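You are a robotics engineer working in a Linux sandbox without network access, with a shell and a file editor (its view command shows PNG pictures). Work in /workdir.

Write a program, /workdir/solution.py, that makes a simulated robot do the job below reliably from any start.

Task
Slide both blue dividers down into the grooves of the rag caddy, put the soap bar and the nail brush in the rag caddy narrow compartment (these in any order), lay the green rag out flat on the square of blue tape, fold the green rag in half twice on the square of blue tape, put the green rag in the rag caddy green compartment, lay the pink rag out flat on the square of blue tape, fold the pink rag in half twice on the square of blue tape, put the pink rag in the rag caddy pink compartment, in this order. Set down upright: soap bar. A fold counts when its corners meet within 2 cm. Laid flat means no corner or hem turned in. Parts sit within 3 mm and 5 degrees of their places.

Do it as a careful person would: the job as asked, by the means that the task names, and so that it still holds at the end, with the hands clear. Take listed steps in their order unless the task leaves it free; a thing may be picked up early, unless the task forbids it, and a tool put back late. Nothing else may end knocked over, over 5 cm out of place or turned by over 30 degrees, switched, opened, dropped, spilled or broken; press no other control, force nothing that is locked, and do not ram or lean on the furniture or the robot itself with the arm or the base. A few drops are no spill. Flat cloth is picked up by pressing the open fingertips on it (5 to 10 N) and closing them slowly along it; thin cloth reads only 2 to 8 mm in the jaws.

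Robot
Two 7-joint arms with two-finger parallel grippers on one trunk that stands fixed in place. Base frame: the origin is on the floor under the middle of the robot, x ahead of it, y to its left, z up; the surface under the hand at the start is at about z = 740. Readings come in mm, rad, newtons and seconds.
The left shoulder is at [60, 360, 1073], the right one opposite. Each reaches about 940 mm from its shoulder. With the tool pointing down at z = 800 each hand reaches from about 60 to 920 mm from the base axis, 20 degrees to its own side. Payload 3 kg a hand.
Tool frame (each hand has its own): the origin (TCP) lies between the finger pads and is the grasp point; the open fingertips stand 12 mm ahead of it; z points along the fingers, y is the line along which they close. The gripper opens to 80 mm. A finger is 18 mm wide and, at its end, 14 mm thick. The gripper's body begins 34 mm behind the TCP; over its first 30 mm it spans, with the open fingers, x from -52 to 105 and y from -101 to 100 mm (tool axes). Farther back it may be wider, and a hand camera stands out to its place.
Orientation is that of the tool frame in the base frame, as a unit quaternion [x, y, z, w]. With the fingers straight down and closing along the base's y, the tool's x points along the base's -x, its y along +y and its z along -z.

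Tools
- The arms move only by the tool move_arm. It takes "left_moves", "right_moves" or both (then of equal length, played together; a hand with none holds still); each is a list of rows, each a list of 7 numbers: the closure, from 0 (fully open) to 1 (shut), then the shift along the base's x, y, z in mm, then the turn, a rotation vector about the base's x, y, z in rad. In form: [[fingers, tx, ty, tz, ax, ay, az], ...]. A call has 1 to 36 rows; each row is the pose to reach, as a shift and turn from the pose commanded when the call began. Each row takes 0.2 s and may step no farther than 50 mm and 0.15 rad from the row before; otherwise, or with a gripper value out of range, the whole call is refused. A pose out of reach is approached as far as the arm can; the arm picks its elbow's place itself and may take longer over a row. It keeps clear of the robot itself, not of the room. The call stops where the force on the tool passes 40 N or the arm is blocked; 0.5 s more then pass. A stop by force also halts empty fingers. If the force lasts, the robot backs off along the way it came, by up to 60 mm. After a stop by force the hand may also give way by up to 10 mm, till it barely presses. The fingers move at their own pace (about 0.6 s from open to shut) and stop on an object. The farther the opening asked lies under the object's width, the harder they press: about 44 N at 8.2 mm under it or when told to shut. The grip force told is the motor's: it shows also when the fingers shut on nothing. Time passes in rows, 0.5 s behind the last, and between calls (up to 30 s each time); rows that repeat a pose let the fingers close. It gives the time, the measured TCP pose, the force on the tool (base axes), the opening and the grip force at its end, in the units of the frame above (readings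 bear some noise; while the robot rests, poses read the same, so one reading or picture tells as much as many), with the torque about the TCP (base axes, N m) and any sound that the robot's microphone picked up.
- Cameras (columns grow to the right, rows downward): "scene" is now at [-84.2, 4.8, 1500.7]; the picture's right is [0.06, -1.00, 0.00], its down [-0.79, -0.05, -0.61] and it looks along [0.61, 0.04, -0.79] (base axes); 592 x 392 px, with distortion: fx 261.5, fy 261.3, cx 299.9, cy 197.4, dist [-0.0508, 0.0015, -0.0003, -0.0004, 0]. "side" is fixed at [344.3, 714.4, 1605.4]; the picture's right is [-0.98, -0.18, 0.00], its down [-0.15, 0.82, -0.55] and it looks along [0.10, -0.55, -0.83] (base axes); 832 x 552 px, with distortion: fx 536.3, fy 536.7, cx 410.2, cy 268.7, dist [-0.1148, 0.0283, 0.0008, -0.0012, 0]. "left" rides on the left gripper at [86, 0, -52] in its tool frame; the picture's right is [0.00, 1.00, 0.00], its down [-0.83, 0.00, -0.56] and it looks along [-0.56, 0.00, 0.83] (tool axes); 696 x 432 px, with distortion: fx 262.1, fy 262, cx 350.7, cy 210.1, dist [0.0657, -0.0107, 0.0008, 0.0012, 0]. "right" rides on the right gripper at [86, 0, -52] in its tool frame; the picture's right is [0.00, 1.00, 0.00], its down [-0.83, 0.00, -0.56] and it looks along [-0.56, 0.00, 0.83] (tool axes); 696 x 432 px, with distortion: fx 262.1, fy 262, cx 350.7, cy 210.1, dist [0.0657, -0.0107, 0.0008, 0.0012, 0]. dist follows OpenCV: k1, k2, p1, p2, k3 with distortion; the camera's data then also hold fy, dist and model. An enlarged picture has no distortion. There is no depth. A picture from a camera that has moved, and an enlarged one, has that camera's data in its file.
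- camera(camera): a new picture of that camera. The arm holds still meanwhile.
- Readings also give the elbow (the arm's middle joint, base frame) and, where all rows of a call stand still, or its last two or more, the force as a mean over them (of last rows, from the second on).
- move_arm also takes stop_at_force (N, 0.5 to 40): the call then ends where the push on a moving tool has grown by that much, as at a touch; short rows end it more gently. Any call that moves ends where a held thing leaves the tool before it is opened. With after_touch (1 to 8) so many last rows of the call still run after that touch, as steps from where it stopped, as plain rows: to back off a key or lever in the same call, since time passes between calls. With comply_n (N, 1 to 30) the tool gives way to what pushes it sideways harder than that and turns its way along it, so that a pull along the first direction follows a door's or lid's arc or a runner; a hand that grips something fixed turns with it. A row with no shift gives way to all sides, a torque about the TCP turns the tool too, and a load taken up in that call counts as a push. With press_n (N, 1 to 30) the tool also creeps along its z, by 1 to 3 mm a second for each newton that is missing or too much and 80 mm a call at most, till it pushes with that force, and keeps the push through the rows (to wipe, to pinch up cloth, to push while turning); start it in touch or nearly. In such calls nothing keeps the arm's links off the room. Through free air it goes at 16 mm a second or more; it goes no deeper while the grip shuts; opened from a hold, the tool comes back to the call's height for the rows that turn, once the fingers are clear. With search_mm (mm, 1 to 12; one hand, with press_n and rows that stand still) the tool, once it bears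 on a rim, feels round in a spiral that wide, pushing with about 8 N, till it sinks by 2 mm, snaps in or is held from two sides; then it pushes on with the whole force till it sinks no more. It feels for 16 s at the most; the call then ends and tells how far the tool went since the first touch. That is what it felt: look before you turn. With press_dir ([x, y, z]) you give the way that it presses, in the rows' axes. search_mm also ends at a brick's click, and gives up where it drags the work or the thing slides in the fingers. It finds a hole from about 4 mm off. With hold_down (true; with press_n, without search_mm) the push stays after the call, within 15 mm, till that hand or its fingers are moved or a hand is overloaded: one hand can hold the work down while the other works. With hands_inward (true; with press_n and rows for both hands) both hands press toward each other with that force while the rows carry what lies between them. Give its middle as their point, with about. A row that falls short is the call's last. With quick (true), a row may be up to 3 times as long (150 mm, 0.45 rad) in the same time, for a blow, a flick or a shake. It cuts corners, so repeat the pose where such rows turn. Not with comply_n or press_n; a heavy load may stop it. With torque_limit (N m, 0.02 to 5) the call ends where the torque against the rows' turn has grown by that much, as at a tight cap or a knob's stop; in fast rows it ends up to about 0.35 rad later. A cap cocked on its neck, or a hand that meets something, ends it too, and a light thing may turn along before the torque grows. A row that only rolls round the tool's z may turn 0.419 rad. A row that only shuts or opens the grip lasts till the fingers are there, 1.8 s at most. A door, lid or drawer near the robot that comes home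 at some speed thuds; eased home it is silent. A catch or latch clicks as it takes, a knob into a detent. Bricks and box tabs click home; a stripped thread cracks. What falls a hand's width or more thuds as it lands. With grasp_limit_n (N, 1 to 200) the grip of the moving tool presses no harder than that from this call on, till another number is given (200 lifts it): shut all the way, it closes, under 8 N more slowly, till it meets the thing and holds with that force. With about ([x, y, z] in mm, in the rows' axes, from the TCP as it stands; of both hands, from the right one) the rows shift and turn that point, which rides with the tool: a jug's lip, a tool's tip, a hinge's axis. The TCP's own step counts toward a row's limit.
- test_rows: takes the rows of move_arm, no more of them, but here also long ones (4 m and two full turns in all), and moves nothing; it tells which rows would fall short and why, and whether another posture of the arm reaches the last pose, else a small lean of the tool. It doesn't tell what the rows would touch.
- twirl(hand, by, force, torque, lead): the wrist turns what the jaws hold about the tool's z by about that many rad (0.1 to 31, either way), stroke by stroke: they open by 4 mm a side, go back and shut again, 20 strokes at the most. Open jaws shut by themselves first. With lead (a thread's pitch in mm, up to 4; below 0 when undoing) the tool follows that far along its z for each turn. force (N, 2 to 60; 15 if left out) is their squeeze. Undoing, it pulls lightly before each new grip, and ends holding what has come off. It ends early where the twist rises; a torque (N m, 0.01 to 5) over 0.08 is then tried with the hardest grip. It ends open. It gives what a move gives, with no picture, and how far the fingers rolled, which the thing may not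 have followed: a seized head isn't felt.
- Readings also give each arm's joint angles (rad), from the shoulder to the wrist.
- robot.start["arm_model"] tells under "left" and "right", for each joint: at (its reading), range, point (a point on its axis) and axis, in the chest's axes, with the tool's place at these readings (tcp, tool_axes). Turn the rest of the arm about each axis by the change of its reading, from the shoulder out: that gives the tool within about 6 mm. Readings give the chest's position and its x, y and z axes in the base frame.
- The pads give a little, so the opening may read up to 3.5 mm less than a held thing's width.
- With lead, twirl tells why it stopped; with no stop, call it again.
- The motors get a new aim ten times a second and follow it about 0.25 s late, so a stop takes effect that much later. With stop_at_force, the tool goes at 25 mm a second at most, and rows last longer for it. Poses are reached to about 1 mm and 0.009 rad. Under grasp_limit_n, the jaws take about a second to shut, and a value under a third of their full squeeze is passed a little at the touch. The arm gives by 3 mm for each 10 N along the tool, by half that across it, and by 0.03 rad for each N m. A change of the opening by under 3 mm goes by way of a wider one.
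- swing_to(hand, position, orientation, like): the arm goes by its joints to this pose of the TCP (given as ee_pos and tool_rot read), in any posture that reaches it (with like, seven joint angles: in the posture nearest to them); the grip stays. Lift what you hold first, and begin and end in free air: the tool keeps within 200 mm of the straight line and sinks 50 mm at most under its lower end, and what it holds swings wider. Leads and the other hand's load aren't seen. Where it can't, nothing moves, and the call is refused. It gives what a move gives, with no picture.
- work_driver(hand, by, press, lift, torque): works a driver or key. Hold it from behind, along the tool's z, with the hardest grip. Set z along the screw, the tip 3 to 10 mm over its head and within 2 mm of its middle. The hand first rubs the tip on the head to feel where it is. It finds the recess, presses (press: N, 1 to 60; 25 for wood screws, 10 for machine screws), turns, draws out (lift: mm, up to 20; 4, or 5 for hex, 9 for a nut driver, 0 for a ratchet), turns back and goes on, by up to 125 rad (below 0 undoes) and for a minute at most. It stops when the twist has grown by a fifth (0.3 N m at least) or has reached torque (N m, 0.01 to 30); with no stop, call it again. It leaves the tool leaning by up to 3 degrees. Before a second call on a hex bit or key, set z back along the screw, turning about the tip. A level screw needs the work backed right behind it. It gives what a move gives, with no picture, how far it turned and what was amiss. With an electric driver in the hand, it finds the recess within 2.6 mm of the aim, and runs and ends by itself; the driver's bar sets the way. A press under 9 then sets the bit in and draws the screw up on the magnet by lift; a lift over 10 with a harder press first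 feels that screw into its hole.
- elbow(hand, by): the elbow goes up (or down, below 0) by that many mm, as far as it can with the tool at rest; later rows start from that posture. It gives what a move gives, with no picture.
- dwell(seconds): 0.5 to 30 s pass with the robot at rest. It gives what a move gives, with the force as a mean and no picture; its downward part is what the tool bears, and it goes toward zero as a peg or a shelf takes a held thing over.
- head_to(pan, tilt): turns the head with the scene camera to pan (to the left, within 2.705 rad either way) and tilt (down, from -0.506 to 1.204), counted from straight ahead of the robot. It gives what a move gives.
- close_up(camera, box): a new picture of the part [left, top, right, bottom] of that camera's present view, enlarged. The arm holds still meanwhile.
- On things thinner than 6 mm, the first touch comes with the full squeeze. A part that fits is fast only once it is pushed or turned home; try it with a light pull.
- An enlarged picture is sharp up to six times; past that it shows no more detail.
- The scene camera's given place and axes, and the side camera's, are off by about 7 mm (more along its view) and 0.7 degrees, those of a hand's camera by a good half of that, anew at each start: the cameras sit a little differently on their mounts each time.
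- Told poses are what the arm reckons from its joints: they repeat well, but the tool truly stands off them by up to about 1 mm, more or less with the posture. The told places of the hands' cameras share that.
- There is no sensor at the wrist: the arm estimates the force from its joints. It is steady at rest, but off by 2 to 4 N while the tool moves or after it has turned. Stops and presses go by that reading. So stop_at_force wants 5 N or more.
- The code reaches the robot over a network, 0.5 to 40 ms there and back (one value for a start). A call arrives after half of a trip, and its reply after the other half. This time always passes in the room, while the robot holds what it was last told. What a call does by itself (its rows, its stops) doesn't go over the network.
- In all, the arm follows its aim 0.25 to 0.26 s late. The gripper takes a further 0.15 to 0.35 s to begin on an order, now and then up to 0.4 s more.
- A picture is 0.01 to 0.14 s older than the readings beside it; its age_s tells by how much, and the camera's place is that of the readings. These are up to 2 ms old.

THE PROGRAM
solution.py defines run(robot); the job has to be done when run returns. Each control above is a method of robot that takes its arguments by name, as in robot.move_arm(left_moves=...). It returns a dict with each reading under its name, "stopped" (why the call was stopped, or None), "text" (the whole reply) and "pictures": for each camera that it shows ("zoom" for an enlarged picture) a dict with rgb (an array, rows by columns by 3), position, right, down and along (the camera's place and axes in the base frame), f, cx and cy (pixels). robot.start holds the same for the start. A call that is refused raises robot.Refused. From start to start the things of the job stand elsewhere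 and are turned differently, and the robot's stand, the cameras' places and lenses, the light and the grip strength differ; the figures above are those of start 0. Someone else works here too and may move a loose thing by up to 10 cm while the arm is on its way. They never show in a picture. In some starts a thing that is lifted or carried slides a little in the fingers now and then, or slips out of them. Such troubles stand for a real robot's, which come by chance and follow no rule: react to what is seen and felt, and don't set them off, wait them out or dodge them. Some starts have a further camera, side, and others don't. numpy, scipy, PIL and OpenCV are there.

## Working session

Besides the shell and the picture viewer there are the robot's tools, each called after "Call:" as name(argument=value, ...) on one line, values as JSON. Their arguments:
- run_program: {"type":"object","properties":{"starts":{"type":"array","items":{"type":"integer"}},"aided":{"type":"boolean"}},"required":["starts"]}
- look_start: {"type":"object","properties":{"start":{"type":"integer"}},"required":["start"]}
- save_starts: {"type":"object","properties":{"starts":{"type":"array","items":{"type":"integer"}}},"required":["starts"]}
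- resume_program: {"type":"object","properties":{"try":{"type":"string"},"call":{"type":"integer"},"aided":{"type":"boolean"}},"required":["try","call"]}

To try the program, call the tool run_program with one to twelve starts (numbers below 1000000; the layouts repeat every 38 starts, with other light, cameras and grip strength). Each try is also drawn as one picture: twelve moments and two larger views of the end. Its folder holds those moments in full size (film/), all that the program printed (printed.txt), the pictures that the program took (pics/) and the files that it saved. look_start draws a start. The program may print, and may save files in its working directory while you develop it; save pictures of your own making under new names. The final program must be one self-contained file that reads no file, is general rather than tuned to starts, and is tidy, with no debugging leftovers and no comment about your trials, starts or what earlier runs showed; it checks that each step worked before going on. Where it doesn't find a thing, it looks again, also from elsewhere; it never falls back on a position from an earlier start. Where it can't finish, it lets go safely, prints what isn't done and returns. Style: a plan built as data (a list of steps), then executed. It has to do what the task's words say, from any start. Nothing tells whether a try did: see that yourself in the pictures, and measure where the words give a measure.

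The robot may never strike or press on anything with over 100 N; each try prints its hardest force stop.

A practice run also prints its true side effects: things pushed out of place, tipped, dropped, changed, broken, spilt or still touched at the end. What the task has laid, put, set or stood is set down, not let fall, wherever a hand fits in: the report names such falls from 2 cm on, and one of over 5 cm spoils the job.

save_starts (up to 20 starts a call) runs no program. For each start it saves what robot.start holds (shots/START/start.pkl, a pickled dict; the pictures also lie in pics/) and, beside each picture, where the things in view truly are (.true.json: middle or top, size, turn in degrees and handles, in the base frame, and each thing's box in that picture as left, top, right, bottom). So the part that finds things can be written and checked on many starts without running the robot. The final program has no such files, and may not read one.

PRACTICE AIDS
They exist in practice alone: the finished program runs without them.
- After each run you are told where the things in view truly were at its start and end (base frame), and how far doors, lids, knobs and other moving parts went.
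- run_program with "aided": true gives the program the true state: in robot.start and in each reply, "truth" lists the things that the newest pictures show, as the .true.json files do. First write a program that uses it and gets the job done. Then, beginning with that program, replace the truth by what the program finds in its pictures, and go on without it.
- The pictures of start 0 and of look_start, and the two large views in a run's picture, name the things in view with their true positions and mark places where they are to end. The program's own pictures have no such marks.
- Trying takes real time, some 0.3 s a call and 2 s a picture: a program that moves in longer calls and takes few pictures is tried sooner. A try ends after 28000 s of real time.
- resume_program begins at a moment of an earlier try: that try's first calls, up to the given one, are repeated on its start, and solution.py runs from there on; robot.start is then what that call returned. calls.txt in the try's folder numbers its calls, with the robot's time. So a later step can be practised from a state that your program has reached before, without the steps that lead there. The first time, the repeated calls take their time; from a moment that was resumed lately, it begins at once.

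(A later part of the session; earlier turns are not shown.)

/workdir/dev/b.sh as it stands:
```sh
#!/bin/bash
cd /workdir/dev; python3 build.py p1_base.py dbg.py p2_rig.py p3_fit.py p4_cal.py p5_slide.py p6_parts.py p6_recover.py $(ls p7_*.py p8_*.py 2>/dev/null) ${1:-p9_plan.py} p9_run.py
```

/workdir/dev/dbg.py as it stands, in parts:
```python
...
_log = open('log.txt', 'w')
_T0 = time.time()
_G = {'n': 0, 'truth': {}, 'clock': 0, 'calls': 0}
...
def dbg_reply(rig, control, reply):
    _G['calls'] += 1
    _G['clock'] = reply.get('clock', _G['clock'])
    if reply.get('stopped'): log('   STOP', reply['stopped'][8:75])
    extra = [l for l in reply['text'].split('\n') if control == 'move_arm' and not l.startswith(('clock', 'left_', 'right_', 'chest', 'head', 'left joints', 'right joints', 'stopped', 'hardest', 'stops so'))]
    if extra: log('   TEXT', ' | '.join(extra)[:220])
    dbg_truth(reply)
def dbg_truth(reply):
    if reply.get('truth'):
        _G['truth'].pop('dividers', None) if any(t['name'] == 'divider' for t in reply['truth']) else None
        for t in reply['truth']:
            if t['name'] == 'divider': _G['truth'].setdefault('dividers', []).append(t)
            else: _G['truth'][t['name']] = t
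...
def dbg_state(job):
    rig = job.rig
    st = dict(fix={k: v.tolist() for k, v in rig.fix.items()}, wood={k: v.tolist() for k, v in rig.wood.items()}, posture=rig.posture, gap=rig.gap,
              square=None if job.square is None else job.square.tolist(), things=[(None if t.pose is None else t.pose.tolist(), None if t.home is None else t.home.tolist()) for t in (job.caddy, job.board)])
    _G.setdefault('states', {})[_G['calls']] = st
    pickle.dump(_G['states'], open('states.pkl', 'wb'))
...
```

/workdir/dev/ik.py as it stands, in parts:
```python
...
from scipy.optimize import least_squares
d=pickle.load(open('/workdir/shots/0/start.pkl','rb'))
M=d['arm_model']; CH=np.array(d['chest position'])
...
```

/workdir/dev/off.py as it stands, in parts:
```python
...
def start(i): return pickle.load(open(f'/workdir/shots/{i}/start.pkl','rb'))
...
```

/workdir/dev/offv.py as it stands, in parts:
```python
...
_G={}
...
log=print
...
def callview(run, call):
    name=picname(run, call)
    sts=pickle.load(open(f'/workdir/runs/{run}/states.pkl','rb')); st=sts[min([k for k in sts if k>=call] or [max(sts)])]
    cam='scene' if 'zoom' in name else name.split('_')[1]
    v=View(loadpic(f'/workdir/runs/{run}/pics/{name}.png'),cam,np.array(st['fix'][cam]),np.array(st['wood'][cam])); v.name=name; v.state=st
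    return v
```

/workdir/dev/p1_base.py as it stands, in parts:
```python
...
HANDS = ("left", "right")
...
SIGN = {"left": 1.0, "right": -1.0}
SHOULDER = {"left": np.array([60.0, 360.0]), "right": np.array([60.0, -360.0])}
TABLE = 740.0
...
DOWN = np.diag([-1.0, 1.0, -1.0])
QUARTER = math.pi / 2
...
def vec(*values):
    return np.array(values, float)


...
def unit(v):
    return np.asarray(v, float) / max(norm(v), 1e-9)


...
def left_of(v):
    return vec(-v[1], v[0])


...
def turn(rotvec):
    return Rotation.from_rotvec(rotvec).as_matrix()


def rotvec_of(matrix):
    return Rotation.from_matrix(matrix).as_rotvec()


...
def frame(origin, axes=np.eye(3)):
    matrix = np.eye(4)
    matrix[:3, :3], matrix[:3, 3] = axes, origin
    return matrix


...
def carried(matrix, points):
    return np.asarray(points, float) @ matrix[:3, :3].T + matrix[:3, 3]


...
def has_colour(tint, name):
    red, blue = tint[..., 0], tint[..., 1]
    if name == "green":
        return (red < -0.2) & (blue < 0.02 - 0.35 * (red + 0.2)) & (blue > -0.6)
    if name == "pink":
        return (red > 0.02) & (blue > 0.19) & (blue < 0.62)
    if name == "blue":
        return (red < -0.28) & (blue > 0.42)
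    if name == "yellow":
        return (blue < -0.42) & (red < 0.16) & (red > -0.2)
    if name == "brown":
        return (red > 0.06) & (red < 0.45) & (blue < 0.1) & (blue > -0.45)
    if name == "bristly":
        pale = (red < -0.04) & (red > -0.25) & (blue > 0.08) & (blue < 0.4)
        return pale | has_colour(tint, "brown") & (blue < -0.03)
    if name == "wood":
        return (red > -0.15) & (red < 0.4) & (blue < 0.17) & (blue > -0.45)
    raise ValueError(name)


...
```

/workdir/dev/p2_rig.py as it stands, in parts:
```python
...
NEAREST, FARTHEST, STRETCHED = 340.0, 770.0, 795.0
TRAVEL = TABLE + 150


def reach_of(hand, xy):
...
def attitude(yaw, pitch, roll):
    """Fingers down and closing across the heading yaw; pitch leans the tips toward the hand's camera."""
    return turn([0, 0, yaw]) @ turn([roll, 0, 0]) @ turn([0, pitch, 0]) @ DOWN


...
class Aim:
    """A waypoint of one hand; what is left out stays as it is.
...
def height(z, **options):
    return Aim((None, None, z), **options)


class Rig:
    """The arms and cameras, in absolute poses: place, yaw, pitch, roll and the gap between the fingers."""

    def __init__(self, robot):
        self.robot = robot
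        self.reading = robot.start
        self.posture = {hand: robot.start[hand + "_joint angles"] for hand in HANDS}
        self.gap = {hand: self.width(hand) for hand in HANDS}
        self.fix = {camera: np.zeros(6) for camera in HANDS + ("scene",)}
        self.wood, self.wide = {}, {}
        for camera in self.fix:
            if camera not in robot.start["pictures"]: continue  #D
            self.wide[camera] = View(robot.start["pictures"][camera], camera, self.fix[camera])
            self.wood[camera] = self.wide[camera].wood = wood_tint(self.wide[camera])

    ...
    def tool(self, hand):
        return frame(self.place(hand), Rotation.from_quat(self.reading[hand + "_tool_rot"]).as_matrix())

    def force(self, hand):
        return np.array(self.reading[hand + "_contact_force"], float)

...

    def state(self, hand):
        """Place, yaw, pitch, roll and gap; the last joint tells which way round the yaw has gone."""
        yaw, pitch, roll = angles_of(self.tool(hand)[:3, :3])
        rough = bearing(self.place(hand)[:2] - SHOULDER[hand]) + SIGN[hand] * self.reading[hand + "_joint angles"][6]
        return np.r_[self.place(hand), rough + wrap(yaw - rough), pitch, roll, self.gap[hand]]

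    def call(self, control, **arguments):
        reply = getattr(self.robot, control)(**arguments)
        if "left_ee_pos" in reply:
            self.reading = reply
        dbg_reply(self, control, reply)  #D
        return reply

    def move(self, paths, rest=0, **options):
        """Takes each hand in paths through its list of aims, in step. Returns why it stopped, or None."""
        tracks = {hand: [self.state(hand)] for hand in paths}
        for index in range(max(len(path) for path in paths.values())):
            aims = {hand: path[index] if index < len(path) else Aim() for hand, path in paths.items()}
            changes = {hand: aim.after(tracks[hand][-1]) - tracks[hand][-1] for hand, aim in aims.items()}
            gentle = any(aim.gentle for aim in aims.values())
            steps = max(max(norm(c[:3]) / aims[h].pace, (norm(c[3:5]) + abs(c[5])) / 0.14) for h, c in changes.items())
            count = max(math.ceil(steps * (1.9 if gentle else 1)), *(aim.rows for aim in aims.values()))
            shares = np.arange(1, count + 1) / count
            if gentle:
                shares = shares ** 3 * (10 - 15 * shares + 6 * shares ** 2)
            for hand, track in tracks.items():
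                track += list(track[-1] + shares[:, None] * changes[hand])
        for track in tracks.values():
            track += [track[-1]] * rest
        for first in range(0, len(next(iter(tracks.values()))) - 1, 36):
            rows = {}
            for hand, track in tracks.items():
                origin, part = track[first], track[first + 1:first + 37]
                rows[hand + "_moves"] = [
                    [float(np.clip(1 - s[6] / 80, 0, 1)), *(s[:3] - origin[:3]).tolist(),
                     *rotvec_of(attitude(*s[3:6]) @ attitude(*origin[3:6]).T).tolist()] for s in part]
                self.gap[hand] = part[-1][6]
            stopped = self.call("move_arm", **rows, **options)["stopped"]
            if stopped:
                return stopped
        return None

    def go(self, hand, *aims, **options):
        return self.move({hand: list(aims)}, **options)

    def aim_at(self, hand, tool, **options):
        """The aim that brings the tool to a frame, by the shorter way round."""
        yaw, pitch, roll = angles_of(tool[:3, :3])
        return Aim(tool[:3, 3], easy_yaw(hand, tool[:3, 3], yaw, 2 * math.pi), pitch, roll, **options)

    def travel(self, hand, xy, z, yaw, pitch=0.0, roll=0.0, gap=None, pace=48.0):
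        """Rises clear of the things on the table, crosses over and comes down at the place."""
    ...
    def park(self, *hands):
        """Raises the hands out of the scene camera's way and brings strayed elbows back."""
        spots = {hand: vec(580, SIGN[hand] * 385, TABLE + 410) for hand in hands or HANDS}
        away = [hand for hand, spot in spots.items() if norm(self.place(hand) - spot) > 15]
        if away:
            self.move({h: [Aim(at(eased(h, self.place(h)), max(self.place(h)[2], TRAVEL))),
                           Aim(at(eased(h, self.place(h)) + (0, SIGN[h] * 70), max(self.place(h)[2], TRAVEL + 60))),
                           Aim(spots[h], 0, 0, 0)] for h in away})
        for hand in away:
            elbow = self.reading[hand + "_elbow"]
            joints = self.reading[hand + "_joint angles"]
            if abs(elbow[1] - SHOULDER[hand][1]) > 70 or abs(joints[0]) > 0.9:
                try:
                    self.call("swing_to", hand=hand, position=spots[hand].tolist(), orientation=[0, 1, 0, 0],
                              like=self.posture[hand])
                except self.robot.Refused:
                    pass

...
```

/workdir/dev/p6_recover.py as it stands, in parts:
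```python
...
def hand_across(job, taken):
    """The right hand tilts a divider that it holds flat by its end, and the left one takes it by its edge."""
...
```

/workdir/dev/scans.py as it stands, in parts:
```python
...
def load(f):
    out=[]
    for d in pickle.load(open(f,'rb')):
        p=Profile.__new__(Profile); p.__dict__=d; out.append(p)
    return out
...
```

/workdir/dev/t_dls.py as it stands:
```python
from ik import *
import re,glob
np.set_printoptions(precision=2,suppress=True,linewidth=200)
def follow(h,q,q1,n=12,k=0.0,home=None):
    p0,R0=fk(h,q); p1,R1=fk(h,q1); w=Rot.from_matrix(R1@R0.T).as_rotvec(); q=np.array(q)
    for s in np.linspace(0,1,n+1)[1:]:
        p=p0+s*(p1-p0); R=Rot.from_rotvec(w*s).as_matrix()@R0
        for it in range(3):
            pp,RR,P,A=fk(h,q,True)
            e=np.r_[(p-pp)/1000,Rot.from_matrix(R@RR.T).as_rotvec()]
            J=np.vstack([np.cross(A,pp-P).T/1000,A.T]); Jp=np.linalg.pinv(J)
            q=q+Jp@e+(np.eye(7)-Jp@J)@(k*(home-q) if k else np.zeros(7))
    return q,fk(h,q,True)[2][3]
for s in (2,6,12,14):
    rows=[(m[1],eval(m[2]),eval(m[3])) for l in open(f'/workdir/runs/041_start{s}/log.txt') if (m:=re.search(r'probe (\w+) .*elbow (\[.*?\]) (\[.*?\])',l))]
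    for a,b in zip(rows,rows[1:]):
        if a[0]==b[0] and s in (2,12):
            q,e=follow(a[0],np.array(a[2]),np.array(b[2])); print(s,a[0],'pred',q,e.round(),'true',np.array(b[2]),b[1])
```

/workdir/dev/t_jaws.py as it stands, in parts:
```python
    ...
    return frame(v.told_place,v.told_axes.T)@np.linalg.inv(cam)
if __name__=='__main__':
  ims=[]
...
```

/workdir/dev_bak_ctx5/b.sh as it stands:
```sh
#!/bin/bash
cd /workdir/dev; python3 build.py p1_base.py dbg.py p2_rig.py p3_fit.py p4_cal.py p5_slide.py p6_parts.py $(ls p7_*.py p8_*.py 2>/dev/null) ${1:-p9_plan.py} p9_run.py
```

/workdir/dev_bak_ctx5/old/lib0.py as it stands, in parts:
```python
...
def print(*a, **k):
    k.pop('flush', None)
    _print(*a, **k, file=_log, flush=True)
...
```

```bash
cd /workdir/dev
python3 - <<'EOF'
def sub(f, a, b, n=1):
    s=open(f).read(); assert s.count(a)>=1, (f,a); open(f,'w').write(s.replace(a,b) if n==0 else s.replace(a,b,n))
sub('p1_base.py','return (red < -0.28) & (blue > 0.42)','return (blue > 0.42) & (blue - red > 0.66)')
sub('p1_base.py','''    if name == "bristly":
        pale = (red < -0.04) & (red > -0.25) & (blue > 0.08) & (blue < 0.4)
        return pale | has_colour(tint, "brown") & (blue < -0.03)
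''','''    if name == "tan":
        return has_colour(tint, "brown") & (blue < -0.03)
    if name == "pale":
        return (red < -0.04) & (red > -0.25) & (blue > 0.08) & (blue < 0.4)
''')
sub('p2_rig.py','''class Rig:
''','''class Arm:
    """An arm's joints. They follow the tool by the least motion, so the way of the elbow can be foreseen."""

    def __init__(self, start, hand):
        model, chest = start["arm_model"][hand], frame(start["chest position"], np.transpose(start["chest axes"]))
        self.hand, self.zero, self.limits = hand, np.array(model["at"]), np.transpose(model["range"])
        self.points = carried(chest, model["point"])
        self.axes = np.array([chest[:3, :3] @ unit(axis) for axis in model["axis"]])
        self.tool = chest @ frame(model["tcp"], np.transpose(model["tool_axes"]))

    def chain(self, joints):
        """A point on each joint's axis, the axes, and the tool's frame."""
        moved, points, axes = np.eye(4), [], []
        for point, axis, rotation in zip(self.points, self.axes, turn(self.axes * (joints - self.zero)[:, None])):
            points.append(carried(moved, point))
            axes.append(moved[:3, :3] @ axis)
            moved = moved @ frame(point - rotation @ point, rotation)
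        return np.array(points), np.array(axes), moved @ self.tool

    def follow(self, joints, tool):
        points, axes, now = self.chain(joints)
        slopes = np.r_[np.cross(axes, now[:3, 3] - points).T / 1000, axes.T]
        miss = np.r_[(tool[:3, 3] - now[:3, 3]) / 1000, rotvec_of(tool[:3, :3] @ now[:3, :3].T)]
        return joints + np.clip(slopes.T @ np.linalg.solve(slopes @ slopes.T + 1e-4 * np.eye(6), miss), -0.6, 0.6)

    def elbow(self, joints):
        """The elbow's place, and how far it stands outward of the upright plane through shoulder and wrist."""
        points = self.chain(joints)[0]
        outward = SIGN[self.hand] * left_of(unit(points[5, :2] - points[0, :2]))
        return points[3], (points[3, :2] - points[0, :2]) @ outward

    def strays(self, joints, wall):
        place, swivel = self.elbow(joints)
        cramped = (joints < self.limits[0] + 0.1).any() or (joints > self.limits[1] - 0.1).any()
        return place[1] < wall + 115 or abs(swivel) > (60 if cramped else 190)


class Rig:
''')
sub('p2_rig.py','''        self.posture = {hand: robot.start[hand + "_joint angles"] for hand in HANDS}
''','''        self.arms = {hand: Arm(robot.start, hand) for hand in HANDS}
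        self.wall = -540.0
''')
sub('p2_rig.py','''    def state(self, hand):
''','''    def joints(self, hand):
        return np.array(self.reading[hand + "_joint angles"], float)

    def state(self, hand):
''')
sub('p2_rig.py','''SIGN[hand] * self.reading[hand + "_joint angles"][6]''','''SIGN[hand] * self.joints(hand)[6]''')
sub('p2_rig.py','''        dbg_reply(self, control, reply)  #D
        return reply
''','''        dbg_reply(self, control, reply)  #D
        return reply

    def clear_rows(self, hand, track):
        """How many rows of a track the arm can follow before its elbow strays. Raises the elbow first if that may help."""
        arm = self.arms[hand]
        for raised in (False, True):
            joints = self.joints(hand)
            for count, state in enumerate(track):
                joints = arm.follow(joints, frame(state[:3], attitude(*state[3:6])))
                if arm.strays(joints, self.wall):
                    break
            else:
                return len(track)
            log('   strays', hand, count, 'of', len(track), arm.elbow(joints), joints.round(2).tolist(), 'now', arm.elbow(self.joints(hand))[1].round())  #D
            if raised or abs(arm.elbow(self.joints(hand))[1]) < 20:
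                return max(count, 3)
            self.call("elbow", hand=hand, by=300)
''')
sub('p2_rig.py','''        for first in range(0, len(next(iter(tracks.values()))) - 1, 36):
            rows = {}
            for hand, track in tracks.items():
                origin, part = track[first], track[first + 1:first + 37]
''','''        while any(len(track) > 1 for track in tracks.values()):
            count, rows = min(self.clear_rows(hand, track[1:37]) for hand, track in tracks.items()), {}
            for hand, track in tracks.items():
                origin, part = track[0], track[1:count + 1]
                del track[:len(part)]
''')
sub('p2_rig.py','''            elbow = self.reading[hand + "_elbow"]
            joints = self.reading[hand + "_joint angles"]
            if abs(elbow[1] - SHOULDER[hand][1]) > 70 or abs(joints[0]) > 0.9:
                try:
                    self.call("swing_to", hand=hand, position=spots[hand].tolist(), orientation=[0, 1, 0, 0],
                              like=self.posture[hand])
''','''            if np.abs(self.joints(hand) - AT_EASE).max() > 0.45:
                try:
                    self.call("swing_to", hand=hand, position=spots[hand].tolist(), orientation=[0, 1, 0, 0], like=AT_EASE)
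''')
sub('p2_rig.py','''TRAVEL = TABLE + 150
''','''TRAVEL = TABLE + 150
AT_EASE = [-0.3, -0.2, 0.3, 2.15, 0.07, 1.15, 0.0]
''')
sub('dbg.py',"posture=rig.posture, ","")
sub('dbg.py',"""    dbg_truth(reply)
def""","""    dbg_truth(reply)
    if control in ('move_arm', 'elbow', 'swing_to'):
        print(_G['calls'], control, *[f"{h[0]} {rig.place(h).round().astype(int).tolist()} e{np.round(reply[h + '_elbow']).astype(int).tolist()} s{rig.arms[h].elbow(rig.joints(h))[1]:.0f} q{rig.joints(h).round(2).tolist()}" for h in HANDS], file=_arms, flush=True)
def""")
sub('dbg.py',"_T0 = time.time()","_arms = open('arms.txt', 'w')")
EOF
cat > t_arm.py <<'EOF'
from offv import *
st=pickle.load(open('/workdir/shots/0/start.pkl','rb'))
class Fake:
    """Kinematic stand-in for the robot."""
    Refused=ValueError
    def __init__(s):
        s.start=st; s.arms={h:Arm(st,h) for h in HANDS}; s.q={h:np.array(st[h+'_joint angles']) for h in HANDS}; s.w={h:80 for h in HANDS}; s.worst=[]
    def reply(s):
        r=dict(stopped=None,text='')
        for h in HANDS:
            P,A,T=s.arms[h].chain(s.q[h]); r.update({h+'_ee_pos':T[:3,3],h+'_tool_rot':Rotation.from_matrix(T[:3,:3]).as_quat(),h+'_joint angles':s.q[h],h+'_width':max(s.w[h],3),h+'_elbow':P[3],h+'_contact_force':[0,0,0]})
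        return r
    def move_arm(s,**k):
        for h in HANDS:
            T=s.arms[h].chain(s.q[h])[2]
            for row in k.get(h+'_moves',[]):
                G_=frame(T[:3,3]+row[1:4],turn(row[4:])@T[:3,:3])
                for _ in range(3): s.q[h]=s.arms[h].follow(s.q[h],G_)
                s.w[h]=80*(1-row[0]); e,sw=s.arms[h].elbow(s.q[h]); lim=s.arms[h].limits
                room=np.minimum(s.q[h]-lim[0],lim[1]-s.q[h]); s.worst.append((h,SIGN[h]*e[1],sw,room.min(),room.argmin()+1))
        return s.reply()
    def elbow(s,hand,by):
        a=s.arms[hand]; T=a.chain(s.q[hand])[2]
        for _ in range(200):
            P,A,N=a.chain(s.q[hand]); n=np.linalg.svd(np.r_[np.cross(A,N[:3,3]-P).T/1000,A.T])[2][-1]
            q=max((a.follow(s.q[hand]+k*n,T) for k in (-0.03,0.03)),key=lambda q:a.elbow(q)[0][2])
            if a.elbow(q)[0][2]<=P[3,2]: break
            s.q[hand]=q
        print('     elbow',hand,s.q[hand].round(2).tolist()); return s.reply()
    def swing_to(s,hand,position,orientation,like):
        q=np.array(like)
        for _ in range(20): q=s.arms[hand].follow(q,frame(position,Rotation.from_quat(orientation).as_matrix()))
        s.q[hand]=q; return s.reply()
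    def dwell(s,seconds): return s.reply()
    def report(s,tag):
        out=[]
        for h in HANDS:
            w=[x for x in s.worst if x[0]==h]
            if w: m=min(w,key=lambda x:x[3]); out.append(f'{h}: elbow out {max(x[1] for x in w):.0f} swivel {min(x[2] for x in w):.0f}..{max(x[2] for x in w):.0f} room {m[3]:.2f} j{m[4]}')
        print(tag,*out,sep=' | '); s.worst=[]
import offv
offv.dbg_reply=lambda *a:None; offv.log=lambda *a:None; offv.say=lambda *a:None
def fresh():
    f=Fake(); f.start=dict(st,**f.reply()); rig=Rig(f); rig.park()
    for h in HANDS: rig.call('swing_to',hand=h,position=rig.place(h),orientation=[0,1,0,0],like=AT_EASE)
    f.worst=[]; return f,rig
if __name__=='__main__':
    f,rig=fresh(); print(f.q, rig.arms['right'].elbow(f.q['right']))
    for y in (0,110):
      for xy,yaw in (((471,56),0.28),((381,0),0.73),((557,278),0.27),((500,-100),2.5)):
        f,rig=fresh(); rig.travel('right',vec(*xy),800,yaw,-0.45); rig.go('right',height(760)); f.report('  seize')
        rig.go('right',height(910),Aim((610,y,TABLE+230),math.pi,-0.45,0,pace=30),Aim(roll=-0.9)); f.report(f'  across {y}')
        rig.go('right',Aim(rig.place('right')-95*rig.tool('right')[:3,2])); rig.go('right',Aim(roll=0,pitch=0)); rig.park('right'); f.report('  away')
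EOF
python3 t_arm.py
```

```text
{'left': array([-0.3, -0.1,  0.3,  2. ,  0. ,  1.3, -0.1]), 'right': array([-0.3, -0.1,  0.3,  2. ,  0. ,  1.3, -0.1])} (array([ 102.4, -351.6, 1396.8]), np.float64(-10.207848112392398))
  seize | right: elbow out 342 swivel -37..78 room 0.19 j7
     elbow right [0.71, 0.65, -0.0, 2.07, -1.51, 0.18, 1.9]
     elbow right [0.56, 0.32, 0.05, 2.05, 0.65, 0.7, -1.66]
  across 0 | right: elbow out 419 swivel 4..169 room 0.27 j7
  away | right: elbow out 370 swivel -2..35 room 0.29 j7
  seize | right: elbow out 340 swivel -62..-5 room 0.01 j3
     elbow right [-2.21, -0.57, 3.11, 2.59, 0.12, -0.47, 0.05]
  across 0 | right: elbow out 277 swivel -26..-2 room -0.26 j3
  away | right: elbow out 388 swivel -23..25 room -0.24 j3
  seize | right: elbow out 344 swivel -18..59 room 0.53 j2
     elbow right [0.97, 1.15, -0.06, 1.17, -0.46, 0.51, 1.06]
     elbow right [0.39, 0.58, 0.03, 1.54, 0.62, 1.34, -3.09]
  across 0 | right: elbow out 418 swivel -6..155 room 0.22 j7
  away | right: elbow out 380 swivel -12..17 room 0.24 j7
  seize | right: elbow out 348 swivel -19..45 room 0.67 j4
  across 0 | right: elbow out 355 swivel 22..78 room 0.36 j7
  away | right: elbow out 376 swivel -3..72 room 0.38 j7
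  seize | right: elbow out 342 swivel -37..78 room 0.19 j7
     elbow right [0.71, 0.65, -0.0, 2.07, -1.51, 0.18, 1.9]
  across 110 | right: elbow out 378 swivel -170..162 room -0.65 j4
     elbow right [0.48, 1.23, 3.12, -0.54, -2.15, 1.53, -3.02]
     elbow right [0.54, 1.07, 3.14, -0.48, -2.94, 1.58, -2.61]
     elbow right [0.21, 0.53, 3.13, -1.04, -3.14, 1.58, -1.02]
  away | right: elbow out 341 swivel -58..-4 room -1.19 j4
  seize | right: elbow out 340 swivel -62..-5 room 0.01 j3
     elbow right [-2.21, -0.57, 3.11, 2.59, 0.12, -0.47, 0.05]
  across 110 | right: elbow out 271 swivel -22..25 room -0.51 j3
  away | right: elbow out 384 swivel -17..22 room -0.49 j3
  seize | right: elbow out 344 swivel -18..59 room 0.53 j2
  across 110 | right: elbow out 394 swivel 2..168 room 0.15 j2
     elbow right [0.59, 0.57, 0.01, 1.38, -0.0, 1.19, -2.54]
  away | right: elbow out 417 swivel -8..162 room 0.18 j2
  seize | right: elbow out 348 swivel -19..45 room 0.67 j4
  across 110 | right: elbow out 318 swivel 2..90 room 0.39 j4
  away | right: elbow out 362 swivel -1..85 room 0.56 j7
```

```bash
cd /workdir/dev; python3 - <<'EOF'
def sub(f, a, b):
    s=open(f).read(); assert s.count(a)>=1, (f,a); open(f,'w').write(s.replace(a,b,1))
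sub('p2_rig.py','AT_EASE = [-0.3, -0.2, 0.3, 2.15, 0.07, 1.15, 0.0]','AT_EASE = [-0.4, -0.1, 0.4, 2.0, 0.0, 1.3, -0.1]')
sub('p2_rig.py','''class Arm:''','''def parking(hand):
    return vec(580, SIGN[hand] * 385, TABLE + 410)


class Arm:''')
sub('p2_rig.py','spots = {hand: vec(580, SIGN[hand] * 385, TABLE + 410) for hand in hands or HANDS}','spots = {hand: parking(hand) for hand in hands or HANDS}')
sub('p2_rig.py','''    def strays(self''','''    def manages(self, *states):
        """Whether it gets from its parking place through the states with room in all joints and a bent wrist."""
        joints, before = np.array(AT_EASE), np.r_[parking(self.hand), 0, 0, 0]
        for state in states:
            for step in np.linspace(before, state, 9)[[*range(1, 9), 8]]:
                joints = self.follow(joints, frame(step[:3], attitude(*step[3:])))
            if self.cramped(joints) or joints[5] < 0.3 or joints[3] < 0.5:
                return False
            before = state
        return True

    def cramped(self, joints):
        return (joints < self.limits[0] + 0.1).any() or (joints > self.limits[1] - 0.1).any()

    def strays(self''')
sub('p2_rig.py','''        cramped = (joints < self.limits[0] + 0.1).any() or (joints > self.limits[1] - 0.1).any()
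        return place[1] < wall + 115 or abs(swivel) > (60 if cramped else 190)''','''        return place[1] < wall + 115 or abs(swivel) > (60 if self.cramped(joints) else 190)''')
EOF
cat > t_arm2.py <<'EOF'
from t_arm import *
for x,y,roll in ((610,0,-0.9),(560,0,-0.7),(560,60,-0.7),(520,60,-0.7),(520,60,-0.6),(480,60,-0.7)):
    print(x,y,roll)
    for xy,yaw in (((471,56),0.28),((500,-100),2.5)):
        f,rig=fresh(); rig.travel('right',vec(*xy),800,yaw,-0.45); rig.go('right',height(760)); f.worst=[]
        rig.go('right',height(910),Aim((x,y,TABLE+230),1.2,0,0),Aim(yaw=math.pi,pace=30),Aim(pitch=-0.45,roll=roll))
        T=rig.tool('right'); within=np.linalg.inv(frame((68,0,-6),turn([0,-0.45,0])))
        P=T@within@frame((0,0,0),turn([QUARTER,0,0]))
        sides=[P@frame((0,0,0),np.diag([a,a*z,z])) for a in (-1,1) for z in (-1,1)]; P=max(sides,key=lambda s:s[0,0]+s[2,2])
        tool=P@frame((-32,0,10),DOWN); a=rig.aim_at('left',frame(tool[:3,3]-55*tool[:3,2],tool[:3,:3])).values
        rig.travel('left',vec(*a[:2]),*a[2:6]); rig.go('left',Aim(tool[:3,3]))
        rig.go('right',Aim(rig.place('right')-95*rig.tool('right')[:3,2])); rig.go('right',Aim(roll=0,pitch=0)); rig.park('right'); f.report(f'  left at {tool[:3,3].round()} {np.round(a[3:6],2).tolist()}')
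EOF
python3 t_arm2.py
```

```text
610 0 -0.9
     elbow right [0.72, 0.65, -0.02, 2.07, -1.51, 0.17, 1.9]
     elbow right [0.43, 0.45, 0.04, 1.74, 0.57, 1.04, -3.04]
  left at [510.  11. 974.] [0.0, 0.0, -0.67] | left: elbow out 341 swivel -24..22 room 0.71 j4 | right: elbow out 410 swivel -11..147 room 0.23 j7
  left at [510.  11. 974.] [-0.0, -0.0, -0.67] | left: elbow out 341 swivel -24..22 room 0.71 j4 | right: elbow out 399 swivel -9..102 room 0.43 j7
560 0 -0.7
     elbow right [0.72, 0.65, -0.02, 2.07, -1.51, 0.17, 1.9]
     elbow right [0.45, 0.36, 0.04, 1.88, 0.62, 1.06, -3.07]
  left at [460.  12. 972.] [0.0, 0.0, -0.87] | left: elbow out 340 swivel -33..3 room 0.54 j4 | right: elbow out 416 swivel -4..150 room 0.32 j7
  left at [460.  12. 972.] [-0.0, -0.0, -0.87] | left: elbow out 340 swivel -33..3 room 0.54 j4 | right: elbow out 369 swivel -11..79 room 0.53 j7
560 60 -0.7
     elbow right [0.72, 0.65, -0.02, 2.07, -1.51, 0.17, 1.9]
     elbow right [0.47, 0.51, 0.04, 1.7, 0.85, 1.23, -3.23]
  left at [460.  72. 972.] [0.0, 0.0, -0.87] | left: elbow out 340 swivel -32..-10 room 0.47 j4 | right: elbow out 420 swivel -12..178 room 0.32 j7
  left at [460.  72. 972.] [-0.0, -0.0, -0.87] | left: elbow out 340 swivel -32..-10 room 0.47 j4 | right: elbow out 361 swivel -11..97 room 0.67 j7
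520 60 -0.7
     elbow right [0.72, 0.65, -0.02, 2.07, -1.51, 0.17, 1.9]
     elbow right [0.52, 0.39, 0.05, 1.87, 0.81, 1.1, -3.17]
  left at [420.  72. 972.] [0.0, 0.0, -0.87] | left: elbow out 339 swivel -43..-21 room 0.36 j4 | right: elbow out 421 swivel -5..181 room 0.32 j7
  left at [420.  72. 972.] [-0.0, -0.0, -0.87] | left: elbow out 339 swivel -43..-21 room 0.36 j4 | right: elbow out 359 swivel -16..93 room 0.61 j7
520 60 -0.6
     elbow right [0.72, 0.65, -0.02, 2.07, -1.51, 0.17, 1.9]
     elbow right [0.51, 0.41, 0.05, 1.83, 0.78, 1.17, -3.14]
  left at [420.  72. 971.] [0.0, 0.0, -0.97] | left: elbow out 340 swivel -37..-21 room 0.34 j4 | right: elbow out 414 swivel -5..176 room 0.32 j7
  left at [420.  72. 971.] [-0.0, -0.0, -0.97] | left: elbow out 340 swivel -37..-21 room 0.34 j4 | right: elbow out 349 swivel -15..85 room 0.72 j7
480 60 -0.7
     elbow right [0.72, 0.65, -0.02, 2.07, -1.51, 0.17, 1.9]
     elbow right [0.57, 0.3, 0.04, 2.01, 0.86, 1.05, -3.19]
  left at [380.  72. 972.] [0.0, 0.0, -0.87] | left: elbow out 337 swivel -57..-23 room 0.24 j4 | right: elbow out 421 swivel -2..181 room 0.32 j7
  left at [380.  72. 972.] [-0.0, -0.0, -0.87] | left: elbow out 337 swivel -57..-23 room 0.24 j4 | right: elbow out 349 swivel -25..80 room 0.55 j7
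```

```bash
cd /workdir; ls; ls dev; wc -l dev/p*.py; cat dev/b.sh; cat dev/build.py
```

```text
dev
dev_bak_ctx5
pics
runs
shots
solution.py
start0
tr.py
b.sh
build.py
bv.sh
dbg.py
ik.py
ikpose.py
lg.py
lint.py
mkres.py
mont.py
off.py
offv.py
old
p1_base.py
p2_rig.py
p3_fit.py
p4_cal.py
p5_slide.py
p6_parts.py
p6_recover.py
p7_a_see.py
p7_b_hang.py
p7_c_flat.py
p7_d_fold.py
p9_plan.py
p9_run.py
pairs.py
plan_cloth.py
plan_rigid.py
plan_view.py
res.sh
res_run.py
scans.py
sum.py
t_air.py
t_arm.py
t_arm2.py
t_b.py
t_brush.py
t_cal.py
t_cal2.py
t_dls.py
t_hull.py
t_jaws.py
t_m.py
t_pack.py
t_plan.py
tr2.py
var.py
x1.py
xlib.py
   267 dev/p1_base.py
   284 dev/p2_rig.py
   197 dev/p3_fit.py
    30 dev/p4_cal.py
   323 dev/p5_slide.py
   273 dev/p6_parts.py
   272 dev/p6_recover.py
   165 dev/p7_a_see.py
   200 dev/p7_b_hang.py
   104 dev/p7_c_flat.py
   120 dev/p7_d_fold.py
    17 dev/p9_plan.py
    14 dev/p9_run.py
    25 dev/pairs.py
    22 dev/plan_cloth.py
    38 dev/plan_rigid.py
    32 dev/plan_view.py
  2383 total
#!/bin/bash
cd /workdir/dev; python3 build.py p1_base.py dbg.py p2_rig.py p3_fit.py p4_cal.py p5_slide.py p6_parts.py p6_recover.py $(ls p7_*.py p8_*.py 2>/dev/null) ${1:-p9_plan.py} p9_run.py
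import sys,re
final='--final' in sys.argv
files=[a for a in sys.argv[1:] if not a.startswith('--')]
s=''.join(open('/workdir/dev/'+f).read() for f in files)
if final: s=''.join(l for l in s.splitlines(True) if not l.rstrip().endswith('#D'))
open('/workdir/solution.py','w').write(s)
compile(s,'solution.py','exec')
print(len(s.splitlines()),'lines')
```

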